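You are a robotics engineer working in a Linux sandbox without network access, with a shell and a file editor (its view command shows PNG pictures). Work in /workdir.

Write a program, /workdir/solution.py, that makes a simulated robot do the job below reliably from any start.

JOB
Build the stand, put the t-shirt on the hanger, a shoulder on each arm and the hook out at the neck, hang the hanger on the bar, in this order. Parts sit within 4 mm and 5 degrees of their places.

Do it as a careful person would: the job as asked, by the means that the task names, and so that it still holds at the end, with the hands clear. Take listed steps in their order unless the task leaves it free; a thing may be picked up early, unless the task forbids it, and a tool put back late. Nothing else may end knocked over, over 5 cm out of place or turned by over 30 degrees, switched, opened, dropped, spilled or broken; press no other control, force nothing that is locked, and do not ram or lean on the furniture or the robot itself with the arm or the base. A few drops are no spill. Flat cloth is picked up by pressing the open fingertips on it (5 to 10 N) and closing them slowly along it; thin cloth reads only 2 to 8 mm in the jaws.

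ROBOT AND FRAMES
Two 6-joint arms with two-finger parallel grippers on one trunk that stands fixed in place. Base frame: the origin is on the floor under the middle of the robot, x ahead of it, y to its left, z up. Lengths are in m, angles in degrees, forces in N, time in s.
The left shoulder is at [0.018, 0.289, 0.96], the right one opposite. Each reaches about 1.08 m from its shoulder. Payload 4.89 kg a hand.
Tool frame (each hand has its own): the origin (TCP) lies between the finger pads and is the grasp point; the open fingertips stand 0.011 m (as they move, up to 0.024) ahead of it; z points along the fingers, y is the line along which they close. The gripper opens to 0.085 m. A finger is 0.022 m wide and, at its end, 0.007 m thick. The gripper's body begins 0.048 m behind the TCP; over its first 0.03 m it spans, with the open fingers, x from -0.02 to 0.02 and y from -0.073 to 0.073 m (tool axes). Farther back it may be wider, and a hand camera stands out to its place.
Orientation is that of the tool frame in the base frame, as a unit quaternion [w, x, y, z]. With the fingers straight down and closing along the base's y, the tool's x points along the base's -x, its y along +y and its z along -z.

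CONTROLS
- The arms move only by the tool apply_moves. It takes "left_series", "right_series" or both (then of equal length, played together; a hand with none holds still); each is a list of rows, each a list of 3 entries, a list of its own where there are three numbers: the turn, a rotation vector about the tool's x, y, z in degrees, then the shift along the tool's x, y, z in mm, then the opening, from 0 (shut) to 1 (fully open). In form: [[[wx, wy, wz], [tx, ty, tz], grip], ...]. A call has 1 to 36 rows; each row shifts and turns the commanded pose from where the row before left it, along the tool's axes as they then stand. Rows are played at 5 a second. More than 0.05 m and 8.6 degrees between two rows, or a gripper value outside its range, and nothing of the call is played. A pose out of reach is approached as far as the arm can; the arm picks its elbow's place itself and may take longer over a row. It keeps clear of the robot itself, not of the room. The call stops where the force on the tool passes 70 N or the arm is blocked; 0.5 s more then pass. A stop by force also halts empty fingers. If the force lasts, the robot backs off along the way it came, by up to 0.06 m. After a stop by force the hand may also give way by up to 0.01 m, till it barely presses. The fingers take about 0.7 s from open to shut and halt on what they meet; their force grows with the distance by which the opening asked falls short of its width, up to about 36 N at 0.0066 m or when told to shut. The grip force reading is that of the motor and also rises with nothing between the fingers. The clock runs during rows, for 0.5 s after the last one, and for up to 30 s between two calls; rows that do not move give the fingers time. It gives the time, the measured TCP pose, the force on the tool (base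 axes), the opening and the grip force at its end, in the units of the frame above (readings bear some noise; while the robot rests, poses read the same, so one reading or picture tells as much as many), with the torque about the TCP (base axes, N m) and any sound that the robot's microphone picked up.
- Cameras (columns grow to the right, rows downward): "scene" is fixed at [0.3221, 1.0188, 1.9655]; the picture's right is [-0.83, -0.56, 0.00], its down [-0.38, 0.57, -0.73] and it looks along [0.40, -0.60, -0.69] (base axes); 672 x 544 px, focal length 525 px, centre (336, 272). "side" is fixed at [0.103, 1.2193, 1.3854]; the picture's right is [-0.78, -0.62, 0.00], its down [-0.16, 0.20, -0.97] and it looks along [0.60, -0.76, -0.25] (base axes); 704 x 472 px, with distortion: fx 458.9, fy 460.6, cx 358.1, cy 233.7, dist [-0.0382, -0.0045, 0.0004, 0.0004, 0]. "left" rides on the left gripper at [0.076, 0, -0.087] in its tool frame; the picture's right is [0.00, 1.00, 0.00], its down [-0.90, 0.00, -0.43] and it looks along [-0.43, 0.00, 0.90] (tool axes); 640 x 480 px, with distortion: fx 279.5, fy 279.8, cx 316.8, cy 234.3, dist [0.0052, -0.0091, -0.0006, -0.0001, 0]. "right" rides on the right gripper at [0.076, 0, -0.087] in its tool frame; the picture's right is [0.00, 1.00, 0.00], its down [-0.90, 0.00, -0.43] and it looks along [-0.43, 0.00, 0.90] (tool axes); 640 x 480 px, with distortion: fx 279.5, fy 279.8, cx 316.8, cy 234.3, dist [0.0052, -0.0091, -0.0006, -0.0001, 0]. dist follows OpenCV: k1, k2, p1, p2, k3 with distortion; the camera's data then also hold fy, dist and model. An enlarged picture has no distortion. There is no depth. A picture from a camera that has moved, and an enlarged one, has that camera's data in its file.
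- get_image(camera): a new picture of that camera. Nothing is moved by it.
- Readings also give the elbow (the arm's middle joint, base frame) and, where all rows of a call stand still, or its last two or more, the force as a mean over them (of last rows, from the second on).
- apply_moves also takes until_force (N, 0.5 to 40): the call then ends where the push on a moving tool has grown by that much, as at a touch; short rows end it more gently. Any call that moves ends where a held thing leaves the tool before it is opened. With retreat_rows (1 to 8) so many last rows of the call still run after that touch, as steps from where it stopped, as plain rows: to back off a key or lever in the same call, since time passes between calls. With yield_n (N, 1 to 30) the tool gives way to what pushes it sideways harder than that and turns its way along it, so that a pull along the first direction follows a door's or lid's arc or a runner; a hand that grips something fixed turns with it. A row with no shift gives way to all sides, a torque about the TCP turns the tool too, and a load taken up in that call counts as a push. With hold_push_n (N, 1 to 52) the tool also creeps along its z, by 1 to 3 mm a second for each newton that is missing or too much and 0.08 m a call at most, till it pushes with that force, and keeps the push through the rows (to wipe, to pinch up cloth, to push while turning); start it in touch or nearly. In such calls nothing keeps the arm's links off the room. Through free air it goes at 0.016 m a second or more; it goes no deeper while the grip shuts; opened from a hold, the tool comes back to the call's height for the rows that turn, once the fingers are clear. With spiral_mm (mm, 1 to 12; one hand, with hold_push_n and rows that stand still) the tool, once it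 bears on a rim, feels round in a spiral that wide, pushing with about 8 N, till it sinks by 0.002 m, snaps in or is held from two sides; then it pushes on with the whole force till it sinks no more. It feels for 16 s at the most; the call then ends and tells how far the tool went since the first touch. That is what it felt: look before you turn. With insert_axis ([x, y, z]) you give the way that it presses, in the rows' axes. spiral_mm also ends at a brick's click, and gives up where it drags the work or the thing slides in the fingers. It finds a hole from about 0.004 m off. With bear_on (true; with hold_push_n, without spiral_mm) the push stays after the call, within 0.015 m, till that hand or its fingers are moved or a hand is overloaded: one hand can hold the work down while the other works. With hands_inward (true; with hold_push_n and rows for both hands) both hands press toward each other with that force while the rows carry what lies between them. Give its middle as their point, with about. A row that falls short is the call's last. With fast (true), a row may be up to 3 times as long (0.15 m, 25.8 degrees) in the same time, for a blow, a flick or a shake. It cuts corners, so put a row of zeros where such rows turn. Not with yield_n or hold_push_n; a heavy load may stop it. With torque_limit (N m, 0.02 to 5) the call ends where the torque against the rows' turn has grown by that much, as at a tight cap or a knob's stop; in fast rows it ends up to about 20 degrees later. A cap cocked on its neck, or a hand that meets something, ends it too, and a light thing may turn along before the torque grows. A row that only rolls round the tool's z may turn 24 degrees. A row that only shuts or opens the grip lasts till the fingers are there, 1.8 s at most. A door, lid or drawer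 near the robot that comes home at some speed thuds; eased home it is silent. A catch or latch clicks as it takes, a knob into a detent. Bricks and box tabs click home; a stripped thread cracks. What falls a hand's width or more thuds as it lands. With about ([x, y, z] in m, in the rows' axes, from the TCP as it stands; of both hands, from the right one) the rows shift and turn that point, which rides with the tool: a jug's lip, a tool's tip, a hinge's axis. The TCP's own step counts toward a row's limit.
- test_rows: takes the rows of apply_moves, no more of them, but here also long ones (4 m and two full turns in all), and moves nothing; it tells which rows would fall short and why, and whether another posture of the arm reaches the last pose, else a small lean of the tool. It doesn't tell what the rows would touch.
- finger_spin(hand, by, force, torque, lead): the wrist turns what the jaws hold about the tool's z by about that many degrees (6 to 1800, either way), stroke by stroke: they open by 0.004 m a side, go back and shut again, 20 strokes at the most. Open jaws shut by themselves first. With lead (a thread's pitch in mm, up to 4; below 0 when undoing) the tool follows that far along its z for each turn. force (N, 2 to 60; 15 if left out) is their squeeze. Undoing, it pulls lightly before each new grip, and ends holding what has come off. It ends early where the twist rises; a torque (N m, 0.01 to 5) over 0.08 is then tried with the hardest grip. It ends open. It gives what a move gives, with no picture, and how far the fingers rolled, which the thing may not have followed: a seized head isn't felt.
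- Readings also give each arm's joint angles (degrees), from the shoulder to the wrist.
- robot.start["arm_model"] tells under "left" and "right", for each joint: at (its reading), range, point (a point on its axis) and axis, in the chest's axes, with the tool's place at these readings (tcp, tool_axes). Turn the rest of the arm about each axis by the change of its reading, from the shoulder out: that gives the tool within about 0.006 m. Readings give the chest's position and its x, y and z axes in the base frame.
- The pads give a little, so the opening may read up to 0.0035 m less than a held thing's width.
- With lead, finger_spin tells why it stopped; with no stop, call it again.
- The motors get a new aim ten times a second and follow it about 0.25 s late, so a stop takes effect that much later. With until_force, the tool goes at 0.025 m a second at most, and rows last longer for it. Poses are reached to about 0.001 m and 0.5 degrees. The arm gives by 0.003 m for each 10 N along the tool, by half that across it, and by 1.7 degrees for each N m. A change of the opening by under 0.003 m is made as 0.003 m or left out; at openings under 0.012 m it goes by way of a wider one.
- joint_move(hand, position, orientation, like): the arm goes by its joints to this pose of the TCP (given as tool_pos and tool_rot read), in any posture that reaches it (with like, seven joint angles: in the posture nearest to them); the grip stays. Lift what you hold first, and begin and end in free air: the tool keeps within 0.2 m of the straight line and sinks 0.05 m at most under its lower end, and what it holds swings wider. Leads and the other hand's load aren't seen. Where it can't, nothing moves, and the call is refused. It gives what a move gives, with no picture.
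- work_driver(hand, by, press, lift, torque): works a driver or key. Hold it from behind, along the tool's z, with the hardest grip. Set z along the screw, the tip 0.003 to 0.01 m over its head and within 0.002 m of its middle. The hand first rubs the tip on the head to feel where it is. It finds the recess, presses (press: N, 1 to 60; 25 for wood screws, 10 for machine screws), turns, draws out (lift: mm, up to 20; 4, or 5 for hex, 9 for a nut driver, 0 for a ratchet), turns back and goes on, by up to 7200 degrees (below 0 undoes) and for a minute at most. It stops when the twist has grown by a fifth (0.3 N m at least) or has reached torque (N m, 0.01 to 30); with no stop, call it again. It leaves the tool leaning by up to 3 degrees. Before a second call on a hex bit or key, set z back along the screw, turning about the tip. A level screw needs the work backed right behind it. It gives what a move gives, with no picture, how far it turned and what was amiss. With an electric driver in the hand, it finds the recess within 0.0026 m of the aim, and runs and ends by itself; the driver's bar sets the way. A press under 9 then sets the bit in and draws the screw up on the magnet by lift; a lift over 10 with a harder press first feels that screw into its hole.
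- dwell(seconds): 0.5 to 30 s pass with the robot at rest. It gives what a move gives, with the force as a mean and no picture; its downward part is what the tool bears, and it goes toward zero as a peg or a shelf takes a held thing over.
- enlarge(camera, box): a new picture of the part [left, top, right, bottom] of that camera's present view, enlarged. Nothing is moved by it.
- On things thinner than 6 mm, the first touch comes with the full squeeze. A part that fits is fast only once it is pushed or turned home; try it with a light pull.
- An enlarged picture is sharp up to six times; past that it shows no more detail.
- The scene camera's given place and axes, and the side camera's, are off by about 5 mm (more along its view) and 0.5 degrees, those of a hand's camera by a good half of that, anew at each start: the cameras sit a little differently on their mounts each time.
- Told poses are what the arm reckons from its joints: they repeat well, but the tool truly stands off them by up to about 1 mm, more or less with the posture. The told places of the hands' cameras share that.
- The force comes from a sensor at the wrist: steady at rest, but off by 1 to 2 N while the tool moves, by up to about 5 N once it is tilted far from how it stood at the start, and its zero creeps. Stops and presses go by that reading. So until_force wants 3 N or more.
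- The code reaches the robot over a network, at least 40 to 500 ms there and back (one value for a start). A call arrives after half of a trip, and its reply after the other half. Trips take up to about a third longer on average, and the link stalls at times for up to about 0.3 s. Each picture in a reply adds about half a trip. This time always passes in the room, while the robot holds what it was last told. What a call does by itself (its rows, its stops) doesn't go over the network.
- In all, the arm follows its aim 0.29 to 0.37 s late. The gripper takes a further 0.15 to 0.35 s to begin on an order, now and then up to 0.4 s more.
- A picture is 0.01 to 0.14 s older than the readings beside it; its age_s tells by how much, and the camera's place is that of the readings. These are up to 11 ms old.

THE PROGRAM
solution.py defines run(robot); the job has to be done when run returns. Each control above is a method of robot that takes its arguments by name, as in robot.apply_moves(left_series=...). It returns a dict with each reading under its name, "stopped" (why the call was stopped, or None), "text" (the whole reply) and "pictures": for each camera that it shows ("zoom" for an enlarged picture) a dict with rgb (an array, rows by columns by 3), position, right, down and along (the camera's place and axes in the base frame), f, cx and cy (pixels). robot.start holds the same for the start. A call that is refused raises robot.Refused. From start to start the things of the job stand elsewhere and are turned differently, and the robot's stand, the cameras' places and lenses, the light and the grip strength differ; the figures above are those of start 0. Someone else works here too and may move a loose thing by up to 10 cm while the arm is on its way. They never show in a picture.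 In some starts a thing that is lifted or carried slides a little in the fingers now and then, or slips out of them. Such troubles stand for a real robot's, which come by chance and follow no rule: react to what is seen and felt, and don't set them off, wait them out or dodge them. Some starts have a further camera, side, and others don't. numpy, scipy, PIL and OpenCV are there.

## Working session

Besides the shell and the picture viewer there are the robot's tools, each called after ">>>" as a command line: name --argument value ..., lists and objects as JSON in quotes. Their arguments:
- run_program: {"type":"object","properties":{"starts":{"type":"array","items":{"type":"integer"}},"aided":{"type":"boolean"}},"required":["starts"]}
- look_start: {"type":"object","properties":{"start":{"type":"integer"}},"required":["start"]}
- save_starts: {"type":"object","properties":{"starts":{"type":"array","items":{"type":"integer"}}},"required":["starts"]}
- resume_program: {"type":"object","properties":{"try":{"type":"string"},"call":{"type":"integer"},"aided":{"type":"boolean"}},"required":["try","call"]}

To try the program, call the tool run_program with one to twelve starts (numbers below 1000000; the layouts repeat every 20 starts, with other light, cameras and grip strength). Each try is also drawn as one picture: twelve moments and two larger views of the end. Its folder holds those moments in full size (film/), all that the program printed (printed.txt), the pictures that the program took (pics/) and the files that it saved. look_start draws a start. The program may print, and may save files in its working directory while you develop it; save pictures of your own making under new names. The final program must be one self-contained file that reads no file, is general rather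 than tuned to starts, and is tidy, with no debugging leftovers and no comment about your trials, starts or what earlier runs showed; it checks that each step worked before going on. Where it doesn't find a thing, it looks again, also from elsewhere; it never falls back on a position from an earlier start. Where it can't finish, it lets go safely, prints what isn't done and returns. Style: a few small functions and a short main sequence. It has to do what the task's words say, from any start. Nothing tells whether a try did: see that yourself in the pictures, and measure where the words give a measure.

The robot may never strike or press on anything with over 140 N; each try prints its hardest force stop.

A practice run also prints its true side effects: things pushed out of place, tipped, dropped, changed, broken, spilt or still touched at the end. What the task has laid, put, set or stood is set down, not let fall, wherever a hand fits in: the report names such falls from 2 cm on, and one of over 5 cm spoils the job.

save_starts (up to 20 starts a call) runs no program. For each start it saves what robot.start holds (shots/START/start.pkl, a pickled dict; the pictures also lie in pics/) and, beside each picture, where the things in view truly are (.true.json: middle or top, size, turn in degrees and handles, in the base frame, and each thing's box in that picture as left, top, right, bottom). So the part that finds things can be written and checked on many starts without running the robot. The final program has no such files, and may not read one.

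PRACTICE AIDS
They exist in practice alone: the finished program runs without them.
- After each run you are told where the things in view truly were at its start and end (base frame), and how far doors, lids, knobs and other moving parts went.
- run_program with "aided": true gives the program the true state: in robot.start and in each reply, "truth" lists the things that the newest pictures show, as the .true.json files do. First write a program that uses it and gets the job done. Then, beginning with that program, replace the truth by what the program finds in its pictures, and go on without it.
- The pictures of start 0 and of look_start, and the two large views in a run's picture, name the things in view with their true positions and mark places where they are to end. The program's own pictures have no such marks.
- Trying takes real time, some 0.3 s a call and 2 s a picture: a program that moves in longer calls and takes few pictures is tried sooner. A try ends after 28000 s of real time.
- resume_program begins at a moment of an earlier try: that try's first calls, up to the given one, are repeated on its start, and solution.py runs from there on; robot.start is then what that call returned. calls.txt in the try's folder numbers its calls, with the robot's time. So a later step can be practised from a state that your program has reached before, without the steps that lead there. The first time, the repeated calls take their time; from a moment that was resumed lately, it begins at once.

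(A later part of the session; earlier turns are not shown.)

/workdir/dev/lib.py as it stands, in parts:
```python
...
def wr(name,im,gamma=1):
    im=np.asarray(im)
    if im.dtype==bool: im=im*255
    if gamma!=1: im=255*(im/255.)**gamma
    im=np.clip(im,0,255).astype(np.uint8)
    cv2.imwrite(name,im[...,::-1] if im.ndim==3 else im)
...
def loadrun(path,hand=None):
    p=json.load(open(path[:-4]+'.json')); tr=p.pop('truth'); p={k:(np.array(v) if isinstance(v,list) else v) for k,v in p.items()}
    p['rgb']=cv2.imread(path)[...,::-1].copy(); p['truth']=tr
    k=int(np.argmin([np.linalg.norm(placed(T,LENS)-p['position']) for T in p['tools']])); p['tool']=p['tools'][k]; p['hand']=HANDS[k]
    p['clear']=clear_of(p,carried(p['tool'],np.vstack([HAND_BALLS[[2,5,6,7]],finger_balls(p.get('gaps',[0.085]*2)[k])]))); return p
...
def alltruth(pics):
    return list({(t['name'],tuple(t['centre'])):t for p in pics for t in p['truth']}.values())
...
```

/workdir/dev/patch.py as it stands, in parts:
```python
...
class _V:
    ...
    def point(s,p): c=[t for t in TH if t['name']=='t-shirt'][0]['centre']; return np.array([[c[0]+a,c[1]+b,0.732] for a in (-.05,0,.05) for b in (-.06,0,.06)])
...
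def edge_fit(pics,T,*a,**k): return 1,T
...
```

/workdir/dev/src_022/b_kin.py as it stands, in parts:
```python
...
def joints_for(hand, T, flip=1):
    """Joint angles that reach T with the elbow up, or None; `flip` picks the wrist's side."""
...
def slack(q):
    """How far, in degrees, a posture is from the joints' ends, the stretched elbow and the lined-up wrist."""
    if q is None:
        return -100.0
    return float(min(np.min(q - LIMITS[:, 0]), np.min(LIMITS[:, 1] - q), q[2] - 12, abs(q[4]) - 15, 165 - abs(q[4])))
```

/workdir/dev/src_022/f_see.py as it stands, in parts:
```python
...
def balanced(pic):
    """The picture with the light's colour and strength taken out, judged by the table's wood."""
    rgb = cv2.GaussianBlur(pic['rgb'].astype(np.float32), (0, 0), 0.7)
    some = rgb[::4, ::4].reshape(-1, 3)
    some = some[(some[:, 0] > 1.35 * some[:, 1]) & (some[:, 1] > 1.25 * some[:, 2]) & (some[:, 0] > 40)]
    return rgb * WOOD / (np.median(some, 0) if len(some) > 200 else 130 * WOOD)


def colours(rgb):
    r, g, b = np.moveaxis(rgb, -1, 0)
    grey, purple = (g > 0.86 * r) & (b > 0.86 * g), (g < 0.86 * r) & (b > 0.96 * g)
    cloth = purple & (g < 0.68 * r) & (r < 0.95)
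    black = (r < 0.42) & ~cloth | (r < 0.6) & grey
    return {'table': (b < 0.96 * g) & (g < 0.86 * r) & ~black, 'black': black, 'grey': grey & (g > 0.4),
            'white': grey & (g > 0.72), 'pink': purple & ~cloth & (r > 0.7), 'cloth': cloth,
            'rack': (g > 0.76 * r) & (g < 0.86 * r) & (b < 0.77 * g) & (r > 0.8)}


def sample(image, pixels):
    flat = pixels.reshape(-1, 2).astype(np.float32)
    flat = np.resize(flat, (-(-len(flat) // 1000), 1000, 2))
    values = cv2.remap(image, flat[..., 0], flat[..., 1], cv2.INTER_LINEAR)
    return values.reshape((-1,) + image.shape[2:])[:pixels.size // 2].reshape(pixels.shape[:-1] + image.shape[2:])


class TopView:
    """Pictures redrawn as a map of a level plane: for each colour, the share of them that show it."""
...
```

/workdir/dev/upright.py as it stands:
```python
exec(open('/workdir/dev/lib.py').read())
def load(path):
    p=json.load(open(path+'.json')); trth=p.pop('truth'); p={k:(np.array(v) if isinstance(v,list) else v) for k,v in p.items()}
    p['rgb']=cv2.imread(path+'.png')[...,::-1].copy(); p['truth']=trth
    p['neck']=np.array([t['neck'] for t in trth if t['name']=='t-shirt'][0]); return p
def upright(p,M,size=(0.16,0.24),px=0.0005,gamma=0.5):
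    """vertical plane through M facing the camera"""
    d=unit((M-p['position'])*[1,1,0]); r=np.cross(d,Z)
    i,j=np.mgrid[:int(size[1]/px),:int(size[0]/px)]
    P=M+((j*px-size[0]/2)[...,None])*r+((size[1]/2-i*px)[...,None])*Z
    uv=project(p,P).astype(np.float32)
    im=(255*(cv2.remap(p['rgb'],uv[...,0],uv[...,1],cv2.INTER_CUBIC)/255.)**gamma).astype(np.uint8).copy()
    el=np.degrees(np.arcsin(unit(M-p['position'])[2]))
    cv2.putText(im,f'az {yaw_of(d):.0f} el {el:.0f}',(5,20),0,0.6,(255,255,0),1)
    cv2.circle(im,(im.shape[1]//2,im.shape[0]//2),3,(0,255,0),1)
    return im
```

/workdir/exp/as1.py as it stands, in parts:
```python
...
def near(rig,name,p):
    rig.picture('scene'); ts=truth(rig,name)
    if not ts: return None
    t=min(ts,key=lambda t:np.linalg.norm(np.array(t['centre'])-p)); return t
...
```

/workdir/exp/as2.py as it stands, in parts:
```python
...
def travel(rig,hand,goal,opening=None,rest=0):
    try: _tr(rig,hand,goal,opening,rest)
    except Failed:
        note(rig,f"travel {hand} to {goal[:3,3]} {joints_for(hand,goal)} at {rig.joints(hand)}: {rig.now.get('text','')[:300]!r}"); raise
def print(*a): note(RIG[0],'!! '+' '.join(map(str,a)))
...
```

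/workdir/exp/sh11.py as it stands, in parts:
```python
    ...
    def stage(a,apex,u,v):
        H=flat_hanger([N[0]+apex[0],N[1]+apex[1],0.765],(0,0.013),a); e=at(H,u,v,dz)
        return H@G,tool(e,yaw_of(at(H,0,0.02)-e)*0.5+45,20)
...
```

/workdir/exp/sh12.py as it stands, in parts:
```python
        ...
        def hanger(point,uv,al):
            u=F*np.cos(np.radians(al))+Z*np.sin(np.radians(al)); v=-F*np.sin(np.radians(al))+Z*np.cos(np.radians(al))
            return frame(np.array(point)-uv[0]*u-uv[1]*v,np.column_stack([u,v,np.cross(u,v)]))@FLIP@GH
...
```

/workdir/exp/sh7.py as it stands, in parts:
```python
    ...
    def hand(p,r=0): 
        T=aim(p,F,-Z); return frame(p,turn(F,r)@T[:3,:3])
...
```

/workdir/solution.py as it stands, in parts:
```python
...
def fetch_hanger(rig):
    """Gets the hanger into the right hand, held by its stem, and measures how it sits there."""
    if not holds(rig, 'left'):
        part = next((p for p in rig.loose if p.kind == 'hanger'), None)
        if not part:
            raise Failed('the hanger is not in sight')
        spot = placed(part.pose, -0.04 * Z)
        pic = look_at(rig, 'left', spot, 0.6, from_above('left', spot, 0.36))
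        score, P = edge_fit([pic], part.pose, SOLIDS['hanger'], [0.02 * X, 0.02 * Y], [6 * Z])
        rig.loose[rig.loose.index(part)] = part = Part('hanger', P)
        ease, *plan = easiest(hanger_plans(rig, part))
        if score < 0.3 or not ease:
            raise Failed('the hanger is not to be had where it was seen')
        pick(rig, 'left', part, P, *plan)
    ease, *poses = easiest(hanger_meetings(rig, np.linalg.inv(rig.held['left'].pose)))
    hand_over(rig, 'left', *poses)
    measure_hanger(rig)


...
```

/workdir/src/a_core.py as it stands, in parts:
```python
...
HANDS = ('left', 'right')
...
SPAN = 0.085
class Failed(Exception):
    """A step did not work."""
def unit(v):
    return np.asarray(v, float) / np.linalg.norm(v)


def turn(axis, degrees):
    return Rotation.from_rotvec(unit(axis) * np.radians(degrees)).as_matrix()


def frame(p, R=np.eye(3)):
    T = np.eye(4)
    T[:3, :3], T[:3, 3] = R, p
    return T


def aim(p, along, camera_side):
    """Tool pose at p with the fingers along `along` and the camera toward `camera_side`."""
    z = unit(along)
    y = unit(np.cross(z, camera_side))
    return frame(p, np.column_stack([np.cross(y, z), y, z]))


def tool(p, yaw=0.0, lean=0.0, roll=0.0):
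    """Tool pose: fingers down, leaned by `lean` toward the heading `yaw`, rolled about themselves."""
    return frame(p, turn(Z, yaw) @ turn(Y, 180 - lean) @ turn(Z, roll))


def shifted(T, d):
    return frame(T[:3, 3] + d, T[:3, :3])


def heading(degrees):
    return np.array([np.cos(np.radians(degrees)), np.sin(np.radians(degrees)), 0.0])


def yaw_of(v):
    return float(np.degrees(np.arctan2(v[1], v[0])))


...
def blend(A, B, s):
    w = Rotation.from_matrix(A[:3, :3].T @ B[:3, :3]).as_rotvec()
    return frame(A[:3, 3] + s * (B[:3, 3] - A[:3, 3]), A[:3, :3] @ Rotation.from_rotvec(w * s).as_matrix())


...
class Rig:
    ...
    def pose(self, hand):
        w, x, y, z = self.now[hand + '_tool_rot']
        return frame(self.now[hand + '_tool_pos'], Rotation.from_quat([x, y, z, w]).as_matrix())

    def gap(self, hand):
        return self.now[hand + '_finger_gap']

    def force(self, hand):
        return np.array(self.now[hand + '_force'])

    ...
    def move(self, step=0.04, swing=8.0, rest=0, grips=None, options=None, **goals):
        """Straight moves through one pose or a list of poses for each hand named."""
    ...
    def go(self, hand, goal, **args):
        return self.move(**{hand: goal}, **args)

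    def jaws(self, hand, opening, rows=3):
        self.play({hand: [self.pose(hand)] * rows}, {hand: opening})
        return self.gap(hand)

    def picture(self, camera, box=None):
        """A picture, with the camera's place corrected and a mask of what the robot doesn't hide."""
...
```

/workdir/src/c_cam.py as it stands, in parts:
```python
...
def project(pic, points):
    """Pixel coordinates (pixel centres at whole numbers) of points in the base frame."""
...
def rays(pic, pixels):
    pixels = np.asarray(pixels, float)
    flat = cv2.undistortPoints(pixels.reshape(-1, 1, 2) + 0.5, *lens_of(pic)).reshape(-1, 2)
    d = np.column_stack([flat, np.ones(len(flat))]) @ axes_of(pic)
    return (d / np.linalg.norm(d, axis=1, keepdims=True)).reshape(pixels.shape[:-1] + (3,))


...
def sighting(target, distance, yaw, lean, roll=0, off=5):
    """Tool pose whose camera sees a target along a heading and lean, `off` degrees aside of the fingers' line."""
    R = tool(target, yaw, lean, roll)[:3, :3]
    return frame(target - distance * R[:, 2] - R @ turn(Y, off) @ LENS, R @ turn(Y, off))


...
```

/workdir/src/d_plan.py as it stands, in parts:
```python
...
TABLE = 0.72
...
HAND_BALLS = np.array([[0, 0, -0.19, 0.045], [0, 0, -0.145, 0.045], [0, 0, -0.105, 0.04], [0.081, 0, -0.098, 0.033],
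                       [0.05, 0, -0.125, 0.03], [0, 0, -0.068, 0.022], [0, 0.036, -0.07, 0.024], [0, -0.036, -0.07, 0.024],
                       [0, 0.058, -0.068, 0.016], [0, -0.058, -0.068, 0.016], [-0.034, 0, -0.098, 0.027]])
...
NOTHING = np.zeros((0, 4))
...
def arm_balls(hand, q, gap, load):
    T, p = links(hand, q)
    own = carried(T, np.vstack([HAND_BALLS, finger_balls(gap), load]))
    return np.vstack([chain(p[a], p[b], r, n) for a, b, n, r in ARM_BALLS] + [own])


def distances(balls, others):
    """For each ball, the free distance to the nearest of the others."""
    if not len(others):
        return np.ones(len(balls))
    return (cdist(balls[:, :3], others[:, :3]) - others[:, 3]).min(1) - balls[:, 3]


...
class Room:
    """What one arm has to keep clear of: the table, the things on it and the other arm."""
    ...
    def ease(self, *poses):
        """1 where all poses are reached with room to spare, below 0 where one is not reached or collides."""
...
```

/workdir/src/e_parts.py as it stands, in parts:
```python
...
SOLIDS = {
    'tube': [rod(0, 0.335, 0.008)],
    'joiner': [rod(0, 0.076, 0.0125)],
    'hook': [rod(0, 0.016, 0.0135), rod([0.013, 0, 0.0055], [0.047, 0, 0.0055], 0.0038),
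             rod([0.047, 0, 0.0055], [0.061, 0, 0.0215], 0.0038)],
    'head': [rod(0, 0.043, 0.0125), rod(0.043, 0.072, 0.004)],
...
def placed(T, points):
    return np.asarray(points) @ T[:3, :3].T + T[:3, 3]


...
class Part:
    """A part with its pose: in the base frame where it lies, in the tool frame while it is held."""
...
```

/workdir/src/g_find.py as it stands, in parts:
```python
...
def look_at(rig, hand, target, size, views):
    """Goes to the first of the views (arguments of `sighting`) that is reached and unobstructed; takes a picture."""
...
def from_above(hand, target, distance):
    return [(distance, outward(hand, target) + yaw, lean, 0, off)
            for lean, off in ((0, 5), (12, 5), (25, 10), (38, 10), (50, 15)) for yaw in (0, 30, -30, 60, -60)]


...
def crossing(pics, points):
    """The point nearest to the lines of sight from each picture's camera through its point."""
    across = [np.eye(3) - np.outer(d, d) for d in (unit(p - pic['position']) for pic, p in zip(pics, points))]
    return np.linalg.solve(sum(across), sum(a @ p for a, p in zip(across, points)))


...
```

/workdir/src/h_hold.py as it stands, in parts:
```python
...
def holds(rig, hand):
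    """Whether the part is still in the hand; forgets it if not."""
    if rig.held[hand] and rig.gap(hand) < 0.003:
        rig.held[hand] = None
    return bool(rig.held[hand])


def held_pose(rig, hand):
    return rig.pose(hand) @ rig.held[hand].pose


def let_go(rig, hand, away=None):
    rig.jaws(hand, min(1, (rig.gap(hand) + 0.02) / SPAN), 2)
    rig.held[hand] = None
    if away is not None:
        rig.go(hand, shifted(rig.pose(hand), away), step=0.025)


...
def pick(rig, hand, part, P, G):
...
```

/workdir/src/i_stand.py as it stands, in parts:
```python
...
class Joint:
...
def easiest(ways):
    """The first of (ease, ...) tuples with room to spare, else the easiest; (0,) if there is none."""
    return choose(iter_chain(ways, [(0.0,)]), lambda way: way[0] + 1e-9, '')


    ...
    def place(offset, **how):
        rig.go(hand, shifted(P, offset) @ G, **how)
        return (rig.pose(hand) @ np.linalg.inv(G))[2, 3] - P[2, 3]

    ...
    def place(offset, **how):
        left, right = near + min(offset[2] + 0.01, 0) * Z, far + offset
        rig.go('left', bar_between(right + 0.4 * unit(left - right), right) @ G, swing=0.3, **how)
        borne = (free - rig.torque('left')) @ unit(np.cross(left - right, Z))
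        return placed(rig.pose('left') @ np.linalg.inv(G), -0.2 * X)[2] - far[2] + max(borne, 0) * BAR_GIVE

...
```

```bash
cd /workdir && cp src/j_shirt.py dev/j_shirt_planS.py && cat > src/j_shirt.py <<'E'


# ---------------------------------------------------------------- taking the shirt by its collar

SLEEVE_UP = tool([0.58, 0.15, 1.39], 20, 15, 22)
NECK_SIDE = -50  # the heading of the neck from the held sleeve at which the right hand reaches into it
COLLAR_PLACE = np.array([0.47, -0.04, 1.24])
PLANE = 45  # the heading of the hanger's plane while the shirt goes on
FINGERTIP = 0.024
PAR = dict(entry=112, pinch_lean=75, aside=0.007, deep=0.026, deeper=0.03, over=0.0, skew=45, tilt=-30, flat=-165, radius=0.231)


def has_cloth(rig, hand):
    return 0.0007 < rig.gap(hand) < 0.012


def sleeve_in(pics, near):
    """The end of the cloth that sticks out farthest from its heap, and the heading in which it does."""
    view = TopView(pics, [*near[:2], 0.733], (0.32, 0.32), 0.002)
    cloth = ndimage.binary_fill_holes(ndimage.binary_closing(view.share['cloth'] > 0.9, iterations=2))
    labels, count = ndimage.label(ndimage.binary_opening(cloth, iterations=2))
    sizes = np.bincount(labels.ravel())[1:]
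    if not count or sizes.max() < 2000:
        raise Failed('the shirt is not in sight')
    heap = view.point(np.argwhere(labels == 1 + sizes.argmax())[:, ::-1])
    out = heap - heap.mean(0)
    reach = np.linalg.norm(out, axis=1)
    direction = unit(out[reach > reach.max() - 0.012].mean(0))
    return heap.mean(0) + direction * np.max(out @ direction), yaw_of(direction)


def neck_view(near, yaw):
    return sighting(near, 0.24, NECK_SIDE + yaw, 75, 0, 12)


def neck_place():
    return SLEEVE_UP[:3, 3] + 0.064 * heading(NECK_SIDE) - 0.316 * Z


def lift_by_sleeve(rig):
    if not len(rig.fixed['shirt']):
        raise Failed('the shirt is not in sight')
    middle = rig.fixed['shirt'][:, :3].mean(0)
    spots = [middle + y * Y for y in (-0.06, 0.1)]
    tip, yaw = sleeve_in([look_at(rig, 'left', spot, 0.9, from_above('left', spot, 0.38)) for spot in spots], middle)
    T = tool([*tip[:2], TABLE + FINGERTIP], yaw)
    travel(rig, 'right', neck_view(neck_place(), 90), 1)
    travel(rig, 'left', shifted(T, 0.1 * Z), 0.6)
    rig.go('left', T)
    rig.jaws('left', 0, 1)
    if not has_cloth(rig, 'left'):
        let_go(rig, 'left', 0.15 * Z)
        raise Failed('the left hand missed the sleeve')
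    rig.fixed['shirt'] = NOTHING
    rig.go('left', [shifted(T, 0.256 * Z), tool(SLEEVE_UP[:3, 3] + 0.22 * Y, 70, 8), SLEEVE_UP], step=0.048, swing=8.5, rest=8)


def back_lip(pic, near):
    """Lines of sight along the right edge of the neck's dark opening."""
    down, right = np.mgrid[-130:130, -110:110][..., None] / 1000
    pixels = project(pic, near + right * unit(np.cross(near - pic['position'], Z)) - down * Z)
    r, g, b = np.moveaxis(cv2.GaussianBlur(sample(pic['rgb'].astype(np.float32), pixels), (0, 0), 1), -1, 0)
    cloth = ndimage.binary_fill_holes((r > 1.4 * g) & (b > 0.88 * g - 3)) & (ndimage.minimum_filter(sample(pic['clear'], pixels), 7) > 0.99)
    outer = cloth & (np.cumsum(ndimage.binary_opening(cloth, iterations=2)[:, ::-1], 1)[:, ::-1] < 45)
    if outer.sum() > 3000:
        dark = outer & (r < np.sqrt(np.percentile(r[outer], 3) * np.median(r[cloth])))
        labels, count = ndimage.label(ndimage.binary_opening(dark))
        if count:
            hole = labels == 1 + np.bincount(labels.ravel())[1:].argmax()
            rows = np.flatnonzero(hole.any(1))
            columns = hole.shape[1] - 1 - hole[rows, ::-1].argmax(1)
            end = np.argmax(columns + 0.7 * rows) + 1
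            if end > 60:
                return rays(pic, pixels[rows[:end], columns[:end]])
    raise Failed('the neck is not in sight')


def neck_in(pics, near):
    """The middle and the lower end of the collar's back edge."""
    first, second = (back_lip(pic, near) for pic in pics)
    normals = np.cross(first[:, None], second)
    misses = np.abs(normals @ (pics[0]['position'] - pics[1]['position'])) / np.linalg.norm(normals, axis=-1)
    lip = np.array([crossing(pics, [pics[0]['position'] + ray, pics[1]['position'] + second[miss.argmin()]])
                    for ray, miss in zip(first, misses) if miss.min() < 0.001])
    if len(lip) < 55:
        raise Failed('the two views of the neck disagree')
    return lip[-52:-40].mean(0), lip[-3:].mean(0)


def find_neck(rig):
    pics = []
    for yaw in (90, 113):
        rig.go('right', neck_view(neck_place(), yaw), rest=1)
        pics.append(rig.picture('right'))
    return neck_in(pics, neck_place())


def pinch_collar(rig, middle, end):
    """Puts one finger into the neck, slides it to the opening's lower end and shuts the jaws on the collar's back."""
    def finger_at(point, offset, opening):
        T = tool(point, NECK_SIDE + PAR['entry'], PAR['pinch_lean'], -25)
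        return T @ frame(np.array(offset) - [0, opening * SPAN / 2 + 0.0035, FINGERTIP])

    rig.go('right', finger_at(middle, [0, PAR['aside'], -0.03], 0.27), rest=1, grips={'right': 0.27})
    moment(rig, 'b')
    rig.go('right', [finger_at(middle, [0, PAR['aside'], PAR['deep']], 0.27), finger_at(end, [PAR['over'], 0.006, PAR['deeper']], 0.27)], step=0.014)
    moment(rig, 'c')
    rig.jaws('right', 0, 1)
    moment(rig, 'd')
    if not has_cloth(rig, 'right'):
        let_go(rig, 'right', -0.1 * rig.pose('right')[:3, 2])
        raise Failed('the right hand missed the collar')


def collar_hand(lean, roll=0, skew=0):
    """The right hand's pose with the tip of the finger that is in the neck at the collar's place."""
    return tool(COLLAR_PLACE, PLANE + skew, lean, roll) @ frame([0, -0.003, -FINGERTIP])


def hang_by_collar(rig):
    low = tool(COLLAR_PLACE + 0.26 * heading(PLANE + 7) - 0.08 * Z, -20, 15)
    rig.move(step=0.048, swing=8.5, left=[tool([0.66, 0.24, 1.3], 0, 15, 15), low], right=[tool([0.54, 0.02, 1.15], 55, 45, 10), collar_hand(15, 45)])
    rig.jaws('left', 0.6, 1)
    rig.move(step=0.048, left=tool([0.68, 0.36, 1.2], -10, 10), right=collar_hand(PAR['tilt'], 90, PAR['skew']))
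    rig.fixed['shirt'] = np.array([[*(COLLAR_PLACE - z * Z), 0.04 + 0.2 * z] for z in np.arange(0.03, 0.5, 0.04)])


# ---------------------------------------------------------------- putting the shirt on the hanger

def stem_grips(rig, part):
    room = Room(rig, 'left', gap=0.03, without=[part])
    for lean in range(8, 41, 3):
        along = turn(X, -lean) @ -Y
        G = aim(0.001 * Z - 0.006 * along, along, -Z)
        yield 1.5 * room.ease(part.pose @ G, shifted(part.pose @ G, 0.09 * Z)), G


def fetch_hanger(rig):
    """Takes the hanger by its stem in the left hand."""
    part = next((p for p in rig.loose if p.kind == 'hanger'), None)
    if not part:
        raise Failed('the hanger is not in sight')
    spot = placed(part.pose, -0.04 * Z)
    pic = look_at(rig, 'left', spot, 0.6, from_above('left', spot, 0.36))
    score, P = edge_fit([pic], part.pose, SOLIDS['hanger'], [0.02 * X, 0.02 * Y], [6 * Z])
    rig.loose[rig.loose.index(part)] = part = Part('hanger', P)
    ease, *plan = easiest(stem_grips(rig, part))
    if score < 0.3 or not ease:
        raise Failed('the hanger is not to be had where it was seen')
    pick(rig, 'left', part, P, *plan)


def measure_hanger(rig, cameras, play):
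    """Finds how the hanger sits in the left hand."""
    P = held_pose(rig, 'left')
    x, y, z = P[:3, :3].T
    pics = [rig.picture(camera) for camera in cameras]
    if len(pics) == 1:
        score, P = edge_fit(pics, P, SOLIDS['hanger'], [0.002 * x, 0.005 * z], [play * y])
    else:
        score, P = edge_fit(pics, P, SOLIDS['hanger'], [0.002 * y, 0.002 * z], [2 * x, play * y, 2 * z])
    if score > 0.08:
        rig.held['left'] = Part('hanger', np.linalg.inv(rig.pose('left')) @ P)


def hanger_hand(rig, x, z, slope):
    """The left hand's pose that has the hanger's point (x, z) at the collar's place and its x axis raised by `slope`."""
    return frame(COLLAR_PLACE, turn(Z, PLANE) @ turn(Y, -slope)) @ frame([-x, 0, -z]) @ np.linalg.inv(rig.held['left'].pose)


def lead(rig, way, **how):
    """Leads the pinched collar along the hanger; a stage is (x, z, the hanger's slope, the right hand's pose)."""
    stop = rig.move(left=[hanger_hand(rig, *stage[:3]) for stage in way], right=[stage[3] for stage in way], **how)
    if stop or not has_cloth(rig, 'right') or not holds(rig, 'left'):
        raise Failed(f'the collar does not follow: {stop}')


def before_nose(angle, distance):
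    x, z = np.array([0.166, -0.104]) + distance * heading(-angle)[:2]
    return x, z, PAR['flat'], collar_hand(PAR['tilt'], 90, PAR['skew'])


def round_stem(angle, slope, radius):
    """The stage with the shut fingers nearly along a circle round the hanger's stem."""
    x, z = (FINGERTIP * heading(angle - 80) - radius * heading(angle))[:2]
    return x, z, slope, collar_hand(10 + slope + angle)


def thread_way():
    tilted = collar_hand(PAR['tilt'], 90, PAR['skew'])
    return [[before_nose(30, 0.037), before_nose(60, 0.034), before_nose(90, 0.034)],
            [(0.11, -0.139, PAR['flat'], tilted), (0.05, -0.139, -145, collar_hand(-10, 30))],
            [(0, -0.139, -120, collar_hand(10)), (-0.03, -0.139, -95, collar_hand(28)), (-0.07, -0.14, -75, collar_hand(38)), (-0.131, -0.142, -70, collar_hand(25))]]


def thread(rig):
    """Pushes the hanger's first arm down through the neck, till the collar is taut round the hanger."""
    measure_hanger(rig, ['left'], 12)
    travel(rig, 'left', hanger_hand(rig, *before_nose(20, 0.13)[:3]))
    lead(rig, [before_nose(25, 0.06)], step=0.03)
    measure_hanger(rig, HANDS, 2)
    moment(rig, 'e')
    slack_force = rig.force('right')
    for name, way, step in zip('fgh', thread_way(), (0.01, 0.02, 0.025)):
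        lead(rig, way, step=step)
        moment(rig, name)
    if np.linalg.norm(rig.force('right') - slack_force) < 5:
        raise Failed('the hanger did not go into the neck')


def stretch_to(rig, stage):
    """Goes to a stage against the collar's pull, to which both arms give."""
    for _ in range(5):
        short = (stage[3] - rig.pose('right') - hanger_hand(rig, *stage[:3]) + rig.pose('left'))[:3, 3]
        if np.linalg.norm(short) < 0.0015:
            break
        lead(rig, [(*stage[:3], shifted(stage[3], 0.6 * short * min(1, 0.012 / np.linalg.norm(short))))], step=0.015)


def over_second_arm(rig):
    """Stretches the collar round the end of the hanger's second arm and draws it up to the hook."""
    radius = PAR['radius']
    lead(rig, [(-0.15, -0.147, -60, collar_hand(15)), round_stem(41, -48, radius)], step=0.015)
    stretch_to(rig, round_stem(41, -48, radius))
    moment(rig, 'i')
    lead(rig, [round_stem(angle, -28 - angle / 2, radius) for angle in (37, 33, 29, 25)], step=0.02)
    stretch_to(rig, round_stem(25, -40.5, radius))
    moment(rig, 'j')
    lead(rig, [round_stem(angle, -28 - angle / 2, radius) for angle in (21, 17, 13, 9, 5)], step=0.02)
    moment(rig, 'k')
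    lead(rig, [(-0.2, -0.025, -32, collar_hand(-15)), (-0.14, -0.015, -35, collar_hand(-12)), (-0.07, -0.012, -35, collar_hand(-5))], step=0.02)
    moment(rig, 'l')
    lead(rig, [(-0.07, -0.015, 0, collar_hand(30))], step=0.02)
    let_go(rig, 'right', -0.06 * rig.pose('right')[:3, 2])
E
cat > /tmp/u.py <<'E'
exec(open('/workdir/dev/upright.py').read())
print('sleeve')
for d in sorted(glob.glob('runs/018_*')):
    ps=[loadrun(d+f'/sv_left{k}.png') for k in (0,1)]; s=[t for t in alltruth(ps) if t['name']=='t-shirt'][0]
    tip,yaw=sleeve_in(ps,np.array(s['centre'])); print(d[-4:],((tip-s['corners'][0])*1000).round(0),round(yaw), ((tip-s['corners'][0])@heading(135)*1000).round())
print('neck')
for f in sorted(glob.glob('runs/02[12]_start*/a[01]_right.png')):
    ps=[load(f[:-4]),load(f[:-4].replace('/a','/b'))]
    for p in ps: p['clear']=np.ones((480,640),np.float32)
    try:
        m,e=neck_in(ps,neck_place()); N=ps[1]['neck']; R=tool(m,62,75,-25)[:3,:3]
        print(f[-20:-10],((m-N)@R*1000).round(0),((e-N)@R*1000).round(0),'drift',((N-ps[0]['neck'])*1000).round())
    except Failed as x: print(f,x)
E
python3 /tmp/u.py
```

```text
sleeve
t107 [-11. -29.  -1.] 151 -13.0
rt20 [  87. -208.   -1.] -92 -209.0
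t208 [ -7. -87.  -1.] 180 -56.0
rt26 [-1. -9. -1.] 141 -6.0
rt33 [-2. -1. -1.] 141 0.0
rt41 [  3. -11.  -1.] 138 -10.0
rt54 [  47. -179.   -1.] -117 -160.0
rt59 [ -8. -13.  -1.] 145 -3.0
neck
_start1/a0 [-16.   1.  -6.] [33.  1. 22.] drift [-2. -3.  1.]
_start1/a1 [-3.  1. -1.] [46.  4. 16.] drift [0. 1. 0.]
start10/a0 [-18.  -0.  -6.] [32.  2. 22.] drift [1. 0. 0.]
start10/a1 [-14.  -1.  -3.] [31.  6.  9.] drift [ 0.  0. -1.]
start11/a0 [-7.  2. -4.] [46.  2. 23.] drift [0. 0. 0.]
start11/a1 [15.  5. 10.] [66. 12. 35.] drift [ 3. -1.  0.]
start12/a0 [-19.   1. -10.] [32. -1. 19.] drift [-3. -3.  0.]
start12/a1 [-1.  1.  6.] [53.  8. 24.] drift [2. 1. 0.]
start13/a0 [-5.  1. -5.] [46.  3. 19.] drift [-3. -1.  0.]
start13/a1 [-1.  1.  4.] [51.  4. 22.] drift [ 0. -2.  0.]
start16/a0 [-18.   0.  -9.] [31.  3. 18.] drift [0. 0. 0.]
start16/a1 [-12.  -1.   2.] [34. 10. 20.] drift [2. 0. 0.]
_start5/a0 [-17.  -1.  -8.] [32.  1. 22.] drift [0. 0. 0.]
_start5/a1 [-7. -2. -3.] [30.  9.  8.] drift [-1.  1. -1.]
```

```bash
cd /workdir && cat > /tmp/v.py <<'E'
exec(open('/workdir/dev/upright.py').read())
ims=[]
for d in sorted(glob.glob('runs/018_*')):
    ps=[loadrun(d+f'/sv_left{k}.png') for k in (0,1)]; s=[t for t in alltruth(ps) if t['name']=='t-shirt'][0]
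    v=TopView(ps,[*s['centre'][:2],0.733],(0.24,0.24),0.002); ims.append(np.dstack([v.share['cloth']*255]*2+[v.seen*60])[::-1,::-1])
    p=ps[1]; b=balanced(p)
    print([ (lambda c:(round(float(c[0]),2),round(float(c[1]/c[0]),2),round(float(c[2]/c[1]),2)))(sample(cv2.blur(b,(5,5)),project(p,np.array([q]))[None])[0,0]) for q in (np.array(s['own_corners'][3])+[0.005,0.005,0.01],np.array(s['centre'])+[0.03,-0.02,0.05])])
wr('/tmp/m1.png',np.hstack(ims))
E
python3 /tmp/v.py && echo ok
```

```text
[(0.56, 0.58, 1.15), (0.56, 0.54, 1.17)]
[(0.61, 0.66, 1.11), (0.47, 0.5, 1.17)]
[(0.56, 0.57, 1.13), (0.55, 0.52, 1.16)]
[(0.53, 0.57, 1.15), (0.54, 0.54, 1.15)]
[(0.43, 0.52, 1.19), (0.57, 0.55, 1.16)]
[(0.67, 0.58, 1.13), (0.68, 0.55, 1.14)]
[(0.43, 0.51, 1.18), (0.5, 0.5, 1.17)]
[(0.53, 0.57, 1.15), (0.53, 0.53, 1.15)]
ok
```

View /tmp/m1.png

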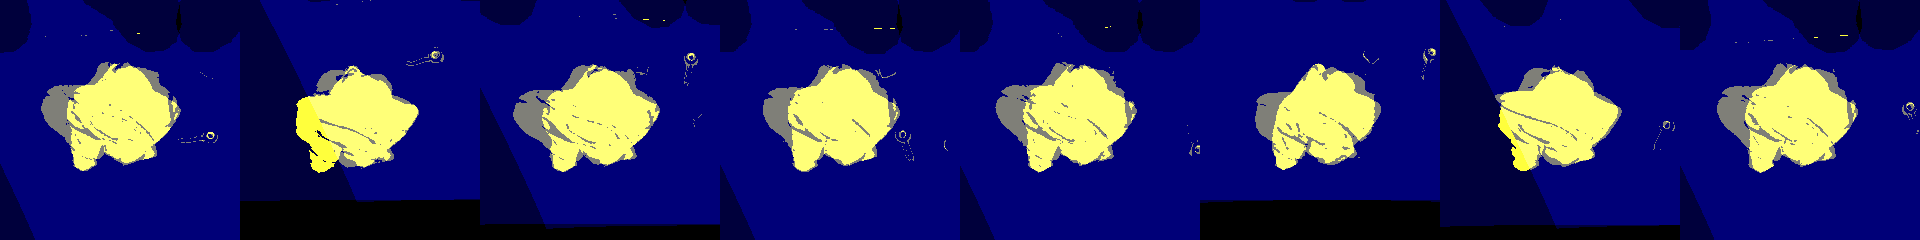

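```bash
cd /workdir && cat dev/ed.py && python3 - <<'E'
exec(open('/workdir/dev/ed.py').read())
p='/workdir/src/j_shirt.py'; s=open(p).read()
a=s.index("    cloth = ndimage.binary_fill_holes(ndimage.binary_closing"); b=s.index("def neck_view")
s=s[:a]+'''    cloth = ndimage.binary_fill_holes(ndimage.binary_closing(view.share['purple'] > 0.9, iterations=2))
    core = ndimage.distance_transform_edt(cloth) * view.pixel > 0.045
    if not core.any():
        raise Failed('the shirt is not in sight')
    cloth = ndimage.binary_propagation(core, mask=ndimage.binary_opening(cloth, iterations=2))
    heap, reach = view.point(np.argwhere(cloth)[:, ::-1]), ndimage.distance_transform_edt(~core)[cloth] * view.pixel
    out = heap - heap.mean(0)
    end = out[np.linalg.norm(heap - heap[reach.argmax()], axis=1) < 0.04]
    direction = unit(end.mean(0))
    return heap.mean(0) + direction * np.max(end @ direction), yaw_of(direction)


'''+s[b:]
s=s.replace('''    return lip[-52:-40].mean(0), lip[-3:].mean(0)
''','''    end = crossing([pics[0], {'position': lip[-40:-30].mean(0)}], [pics[0]['position'] + first[-1], lip[-10:].mean(0)])
    return lip[np.argsort(np.abs(np.linalg.norm(lip - end, axis=1) - 0.052))[:10]].mean(0), end
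''')
open(p,'w').write(s)
p='/workdir/src/f_see.py'; s=open(p).read(); s=s.replace("'cloth': cloth,\n","'cloth': cloth, 'purple': purple,\n"); open(p,'w').write(s)
E
python3 /tmp/u.py
```

```text
def sub(f,a,b,n=1):
    f='/workdir/'+f; s=open(f).read(); assert s.count(a)>=1,(f,a); open(f,'w').write(s.replace(a,b) if n==0 else s.replace(a,b,n))
def cut(f,start,end,new):
    f='/workdir/'+f; s=open(f).read(); i=s.index(start); j=s.index(end,i) if end else len(s); open(f,'w').write(s[:i]+new+s[j:])
A,B,C,D,E_,F,G,H,S,J=['src/'+n+'.py' for n in 'a_core b_kin c_cam d_plan e_parts f_see g_find h_hold i_stand j_shirt'.split()]
sleeve
t107 [ 1. -9. -1.] 141 -7.0
rt20 [-4. -4. -1.] 143 0.0
t208 [-2. -9. -1.] 141 -4.0
rt26 [-1. -9. -1.] 140 -6.0
rt33 [-2. -1. -1.] 141 0.0
rt41 [  3. -11.  -1.] 137 -10.0
rt54 [-1. -9. -1.] 143 -5.0
rt59 [-3. -5. -1.] 141 -1.0
neck
_start1/a0 [-5.  2.  0.] [40.  1. 27.] drift [-2. -3.  1.]
_start1/a1 [-1.  1.  0.] [48.  4. 17.] drift [0. 1. 0.]
start10/a0 [-13.   0.  -3.] [33.  2. 22.] drift [1. 0. 0.]
start10/a1 [-1.  2.  2.] [49.  8. 14.] drift [ 0.  0. -1.]
start11/a0 [ 1.  2. -0.] [47.  2. 24.] drift [0. 0. 0.]
start11/a1 [15.  5. 10.] [64. 15. 19.] drift [ 3. -1.  0.]
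start12/a0 [-12.   1.  -5.] [33. -0. 20.] drift [-3. -3.  0.]
start12/a1 [ 7.  3. 10.] [55.  8. 27.] drift [2. 1. 0.]
start13/a0 [-1.  2. -3.] [47.  3. 19.] drift [-3. -1.  0.]
start13/a1 [3. 2. 5.] [52.  4. 23.] drift [ 0. -2.  0.]
start16/a0 [-7.  1. -3.] [38.  2. 23.] drift [0. 0. 0.]
start16/a1 [-8. -1.  3.] [39. 11. 22.] drift [2. 0. 0.]
_start5/a0 [-13.  -1.  -6.] [32.  2. 20.] drift [0. 0. 0.]
_start5/a1 [ 2. -0. -0.] [49. 15. 12.] drift [-1.  1. -1.]
```

```bash
cd /workdir && cat > dev/clear.py <<'E'
exec(open('/workdir/dev/lib.py').read())
BOX=[(0.011,0.008,-0.0135,0.024),(0.011,0.0165,-0.0135,0.016),(0.014,0.0165,-0.045,-0.0135),(0.02,0.03,-0.08,-0.045)]+[(0.008,0.026+0.035*s,-0.075,-0.021-0.037*s) for s in np.linspace(0,1,6)]
W=np.vstack([np.linspace(a,b,int(np.linalg.norm(b-a)/0.002)+2) for a,b,r in SOLIDS['hanger']])
def clear(H,T):
    p=placed(np.linalg.inv(T)@H,W)
    d=[np.linalg.norm(np.maximum(np.c_[abs(p[:,0])-x,abs(p[:,1])-y,np.maximum(a-p[:,2],p[:,2]-b)],0),axis=1).min() for x,y,a,b in BOX]
    return min(d[:2])-0.0025,min(d[2:])-0.0025,distances(np.c_[p,np.full(len(p),0.0025)],HAND_BALLS[[0,1,2,3,4,10]]).min()
class R: held={}
if __name__=='__main__':
  for skew in (0,45,65):
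    PAR['skew']=skew; r=PAR['radius']
    way=[before_nose(20,0.13),before_nose(25,0.06)]+sum(thread_way(),[])+[(-0.15, -0.147, -60, collar_hand(15))]+[round_stem(a,-28-a/2,r) for a in range(41,4,-4)]+[(-0.2, -0.025, -32, collar_hand(-15)), (-0.14, -0.015, -35, collar_hand(-12)), (-0.07, -0.012, -35, collar_hand(-5)),(-0.07, -0.015, 0, collar_hand(30))]
    if skew!=45: way=way[:8]
    for a,b in zip(way,way[1:]):
        out=[]
        for lean in (8,30):
            al=turn(X,-lean)@-Y; G=aim(-0.006*al,al,-Z); R.held['left']=Part('hanger',np.linalg.inv(G))
            A,B=hanger_hand(R,*a[:3]),hanger_hand(R,*b[:3]); ql,qr=joints_for('left',B),joints_for('right',b[3])
            out.append((round(slack(ql)),round(1000*distances(arm_balls('left',ql,0.006,NOTHING),arm_balls('right',qr,0.002,NOTHING)).min())))
        cs=[(np.min([clear(blend(A,B,s)@np.linalg.inv(G)@frame(0*Z,turn(Y,yl)),blend(a[3],b[3],s)) for s in np.linspace(0,1,6)],0)*1000).round().astype(int).tolist() for yl in ((0,4,12) if b[0]<-0.1 else (0,))]
        print(np.round(b[:3],3),cs,out,round(slack(qr)))
    print()
E
python3 dev/clear.py
```

```text
[   0.22    -0.129 -165.   ] [[23, 21, 59]] [(18, 111), (30, 82)] -1
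[   0.198   -0.122 -165.   ] [[3, 14, 52]] [(17, 93), (28, 61)] -1
[   0.183   -0.133 -165.   ] [[3, 14, 52]] [(17, 88), (28, 52)] -1
[   0.166   -0.138 -165.   ] [[6, 25, 63]] [(17, 82), (27, 41)] -1
[   0.11    -0.139 -165.   ] [[10, 30, 67]] [(15, 67), (23, 17)] -1
[   0.05    -0.139 -145.   ] [[7, 29, 57]] [(33, 57), (35, 19)] 37
[   0.      -0.139 -120.   ] [[7, 28, 40]] [(37, 63), (41, 13)] 61

[   0.22    -0.129 -165.   ] [[22, 29, 67]] [(18, 111), (30, 100)] 26
[   0.198   -0.122 -165.   ] [[2, 19, 60]] [(17, 89), (28, 77)] 26
[   0.183   -0.133 -165.   ] [[2, 19, 60]] [(17, 81), (28, 67)] 26
[   0.166   -0.138 -165.   ] [[5, 28, 71]] [(17, 71), (27, 54)] 26
[   0.11    -0.139 -165.   ] [[10, 33, 75]] [(15, 39), (23, 13)] 26
[   0.05    -0.139 -145.   ] [[7, 29, 57]] [(33, 57), (35, 19)] 37
[   0.      -0.139 -120.   ] [[7, 28, 40]] [(37, 63), (41, 13)] 61
[ -0.03   -0.139 -95.   ] [[6, 24, 26]] [(39, 70), (43, 26)] 65
[ -0.07  -0.14 -75.  ] [[6, 18, 15]] [(40, 90), (38, 57)] 61
[ -0.131  -0.142 -70.   ] [[6, 7, 15], [11, 19, 21], [18, 38, 37]] [(37, 135), (28, 112)] 66
[ -0.15   -0.147 -60.   ] [[6, 7, 45], [16, 13, 40], [32, 31, 31]] [(38, 151), (24, 130)] 66
[ -0.156  -0.167 -48.5  ] [[6, 7, 28], [16, 9, 17], [38, 20, -1]] [(38, 152), (25, 134)] 52
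[ -0.167  -0.155 -46.5  ] [[8, 5, 28], [14, 9, 17], [34, 14, -1]] [(37, 151), (22, 142)] 50
[ -0.177  -0.143 -44.5  ] [[5, 5, 41], [8, 5, 28], [23, 9, 7]] [(37, 151), (20, 146)] 48
[ -0.187  -0.131 -42.5  ] [[3, 7, 54], [5, 5, 41], [14, 9, 17]] [(37, 152), (18, 146)] 45
[ -0.196  -0.117 -40.5  ] [[2, 17, 66], [3, 7, 54], [8, 5, 28]] [(37, 153), (16, 146)] 43
[ -0.203  -0.103 -38.5  ] [[3, 27, 79], [2, 17, 66], [5, 5, 41]] [(36, 154), (14, 147)] 40
[ -0.21   -0.089 -36.5  ] [[10, 40, 93], [3, 27, 79], [3, 7, 54]] [(35, 155), (12, 148)] 37
[ -0.216  -0.074 -34.5  ] [[20, 54, 107], [10, 40, 93], [2, 17, 66]] [(33, 157), (10, 150)] 35
[ -0.22   -0.059 -32.5  ] [[33, 68, 121], [20, 54, 107], [3, 27, 79]] [(32, 159), (8, 152)] 32
[ -0.224  -0.043 -30.5  ] [[46, 82, 134], [33, 68, 121], [10, 40, 93]] [(30, 159), (6, 155)] 29
[ -0.2    -0.025 -32.   ] [[60, 95, 147], [46, 82, 134], [19, 54, 107]] [(29, 137), (5, 135)] 30
[ -0.14   -0.015 -35.   ] [[53, 90, 115], [42, 79, 118], [21, 57, 102]] [(31, 88), (8, 88)] 34
[ -0.07   -0.012 -35.   ] [[27, 54, 65]] [(38, 47), (14, 47)] 43
[-0.07  -0.015  0.   ] [[24, 51, 60]] [(42, 47), (11, 47)] 64

[   0.22    -0.129 -165.   ] [[26, 37, 75]] [(18, 134), (30, 110)] 39
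[   0.198   -0.122 -165.   ] [[6, 26, 69]] [(17, 112), (28, 87)] 39
[   0.183   -0.133 -165.   ] [[4, 26, 69]] [(17, 104), (28, 83)] 39
[   0.166   -0.138 -165.   ] [[5, 35, 79]] [(17, 93), (27, 75)] 39
[   0.11    -0.139 -165.   ] [[9, 38, 83]] [(15, 54), (23, 40)] 39
[   0.05    -0.139 -145.   ] [[7, 29, 57]] [(33, 57), (35, 19)] 37
[   0.      -0.139 -120.   ] [[7, 28, 40]] [(37, 63), (41, 13)] 61
```

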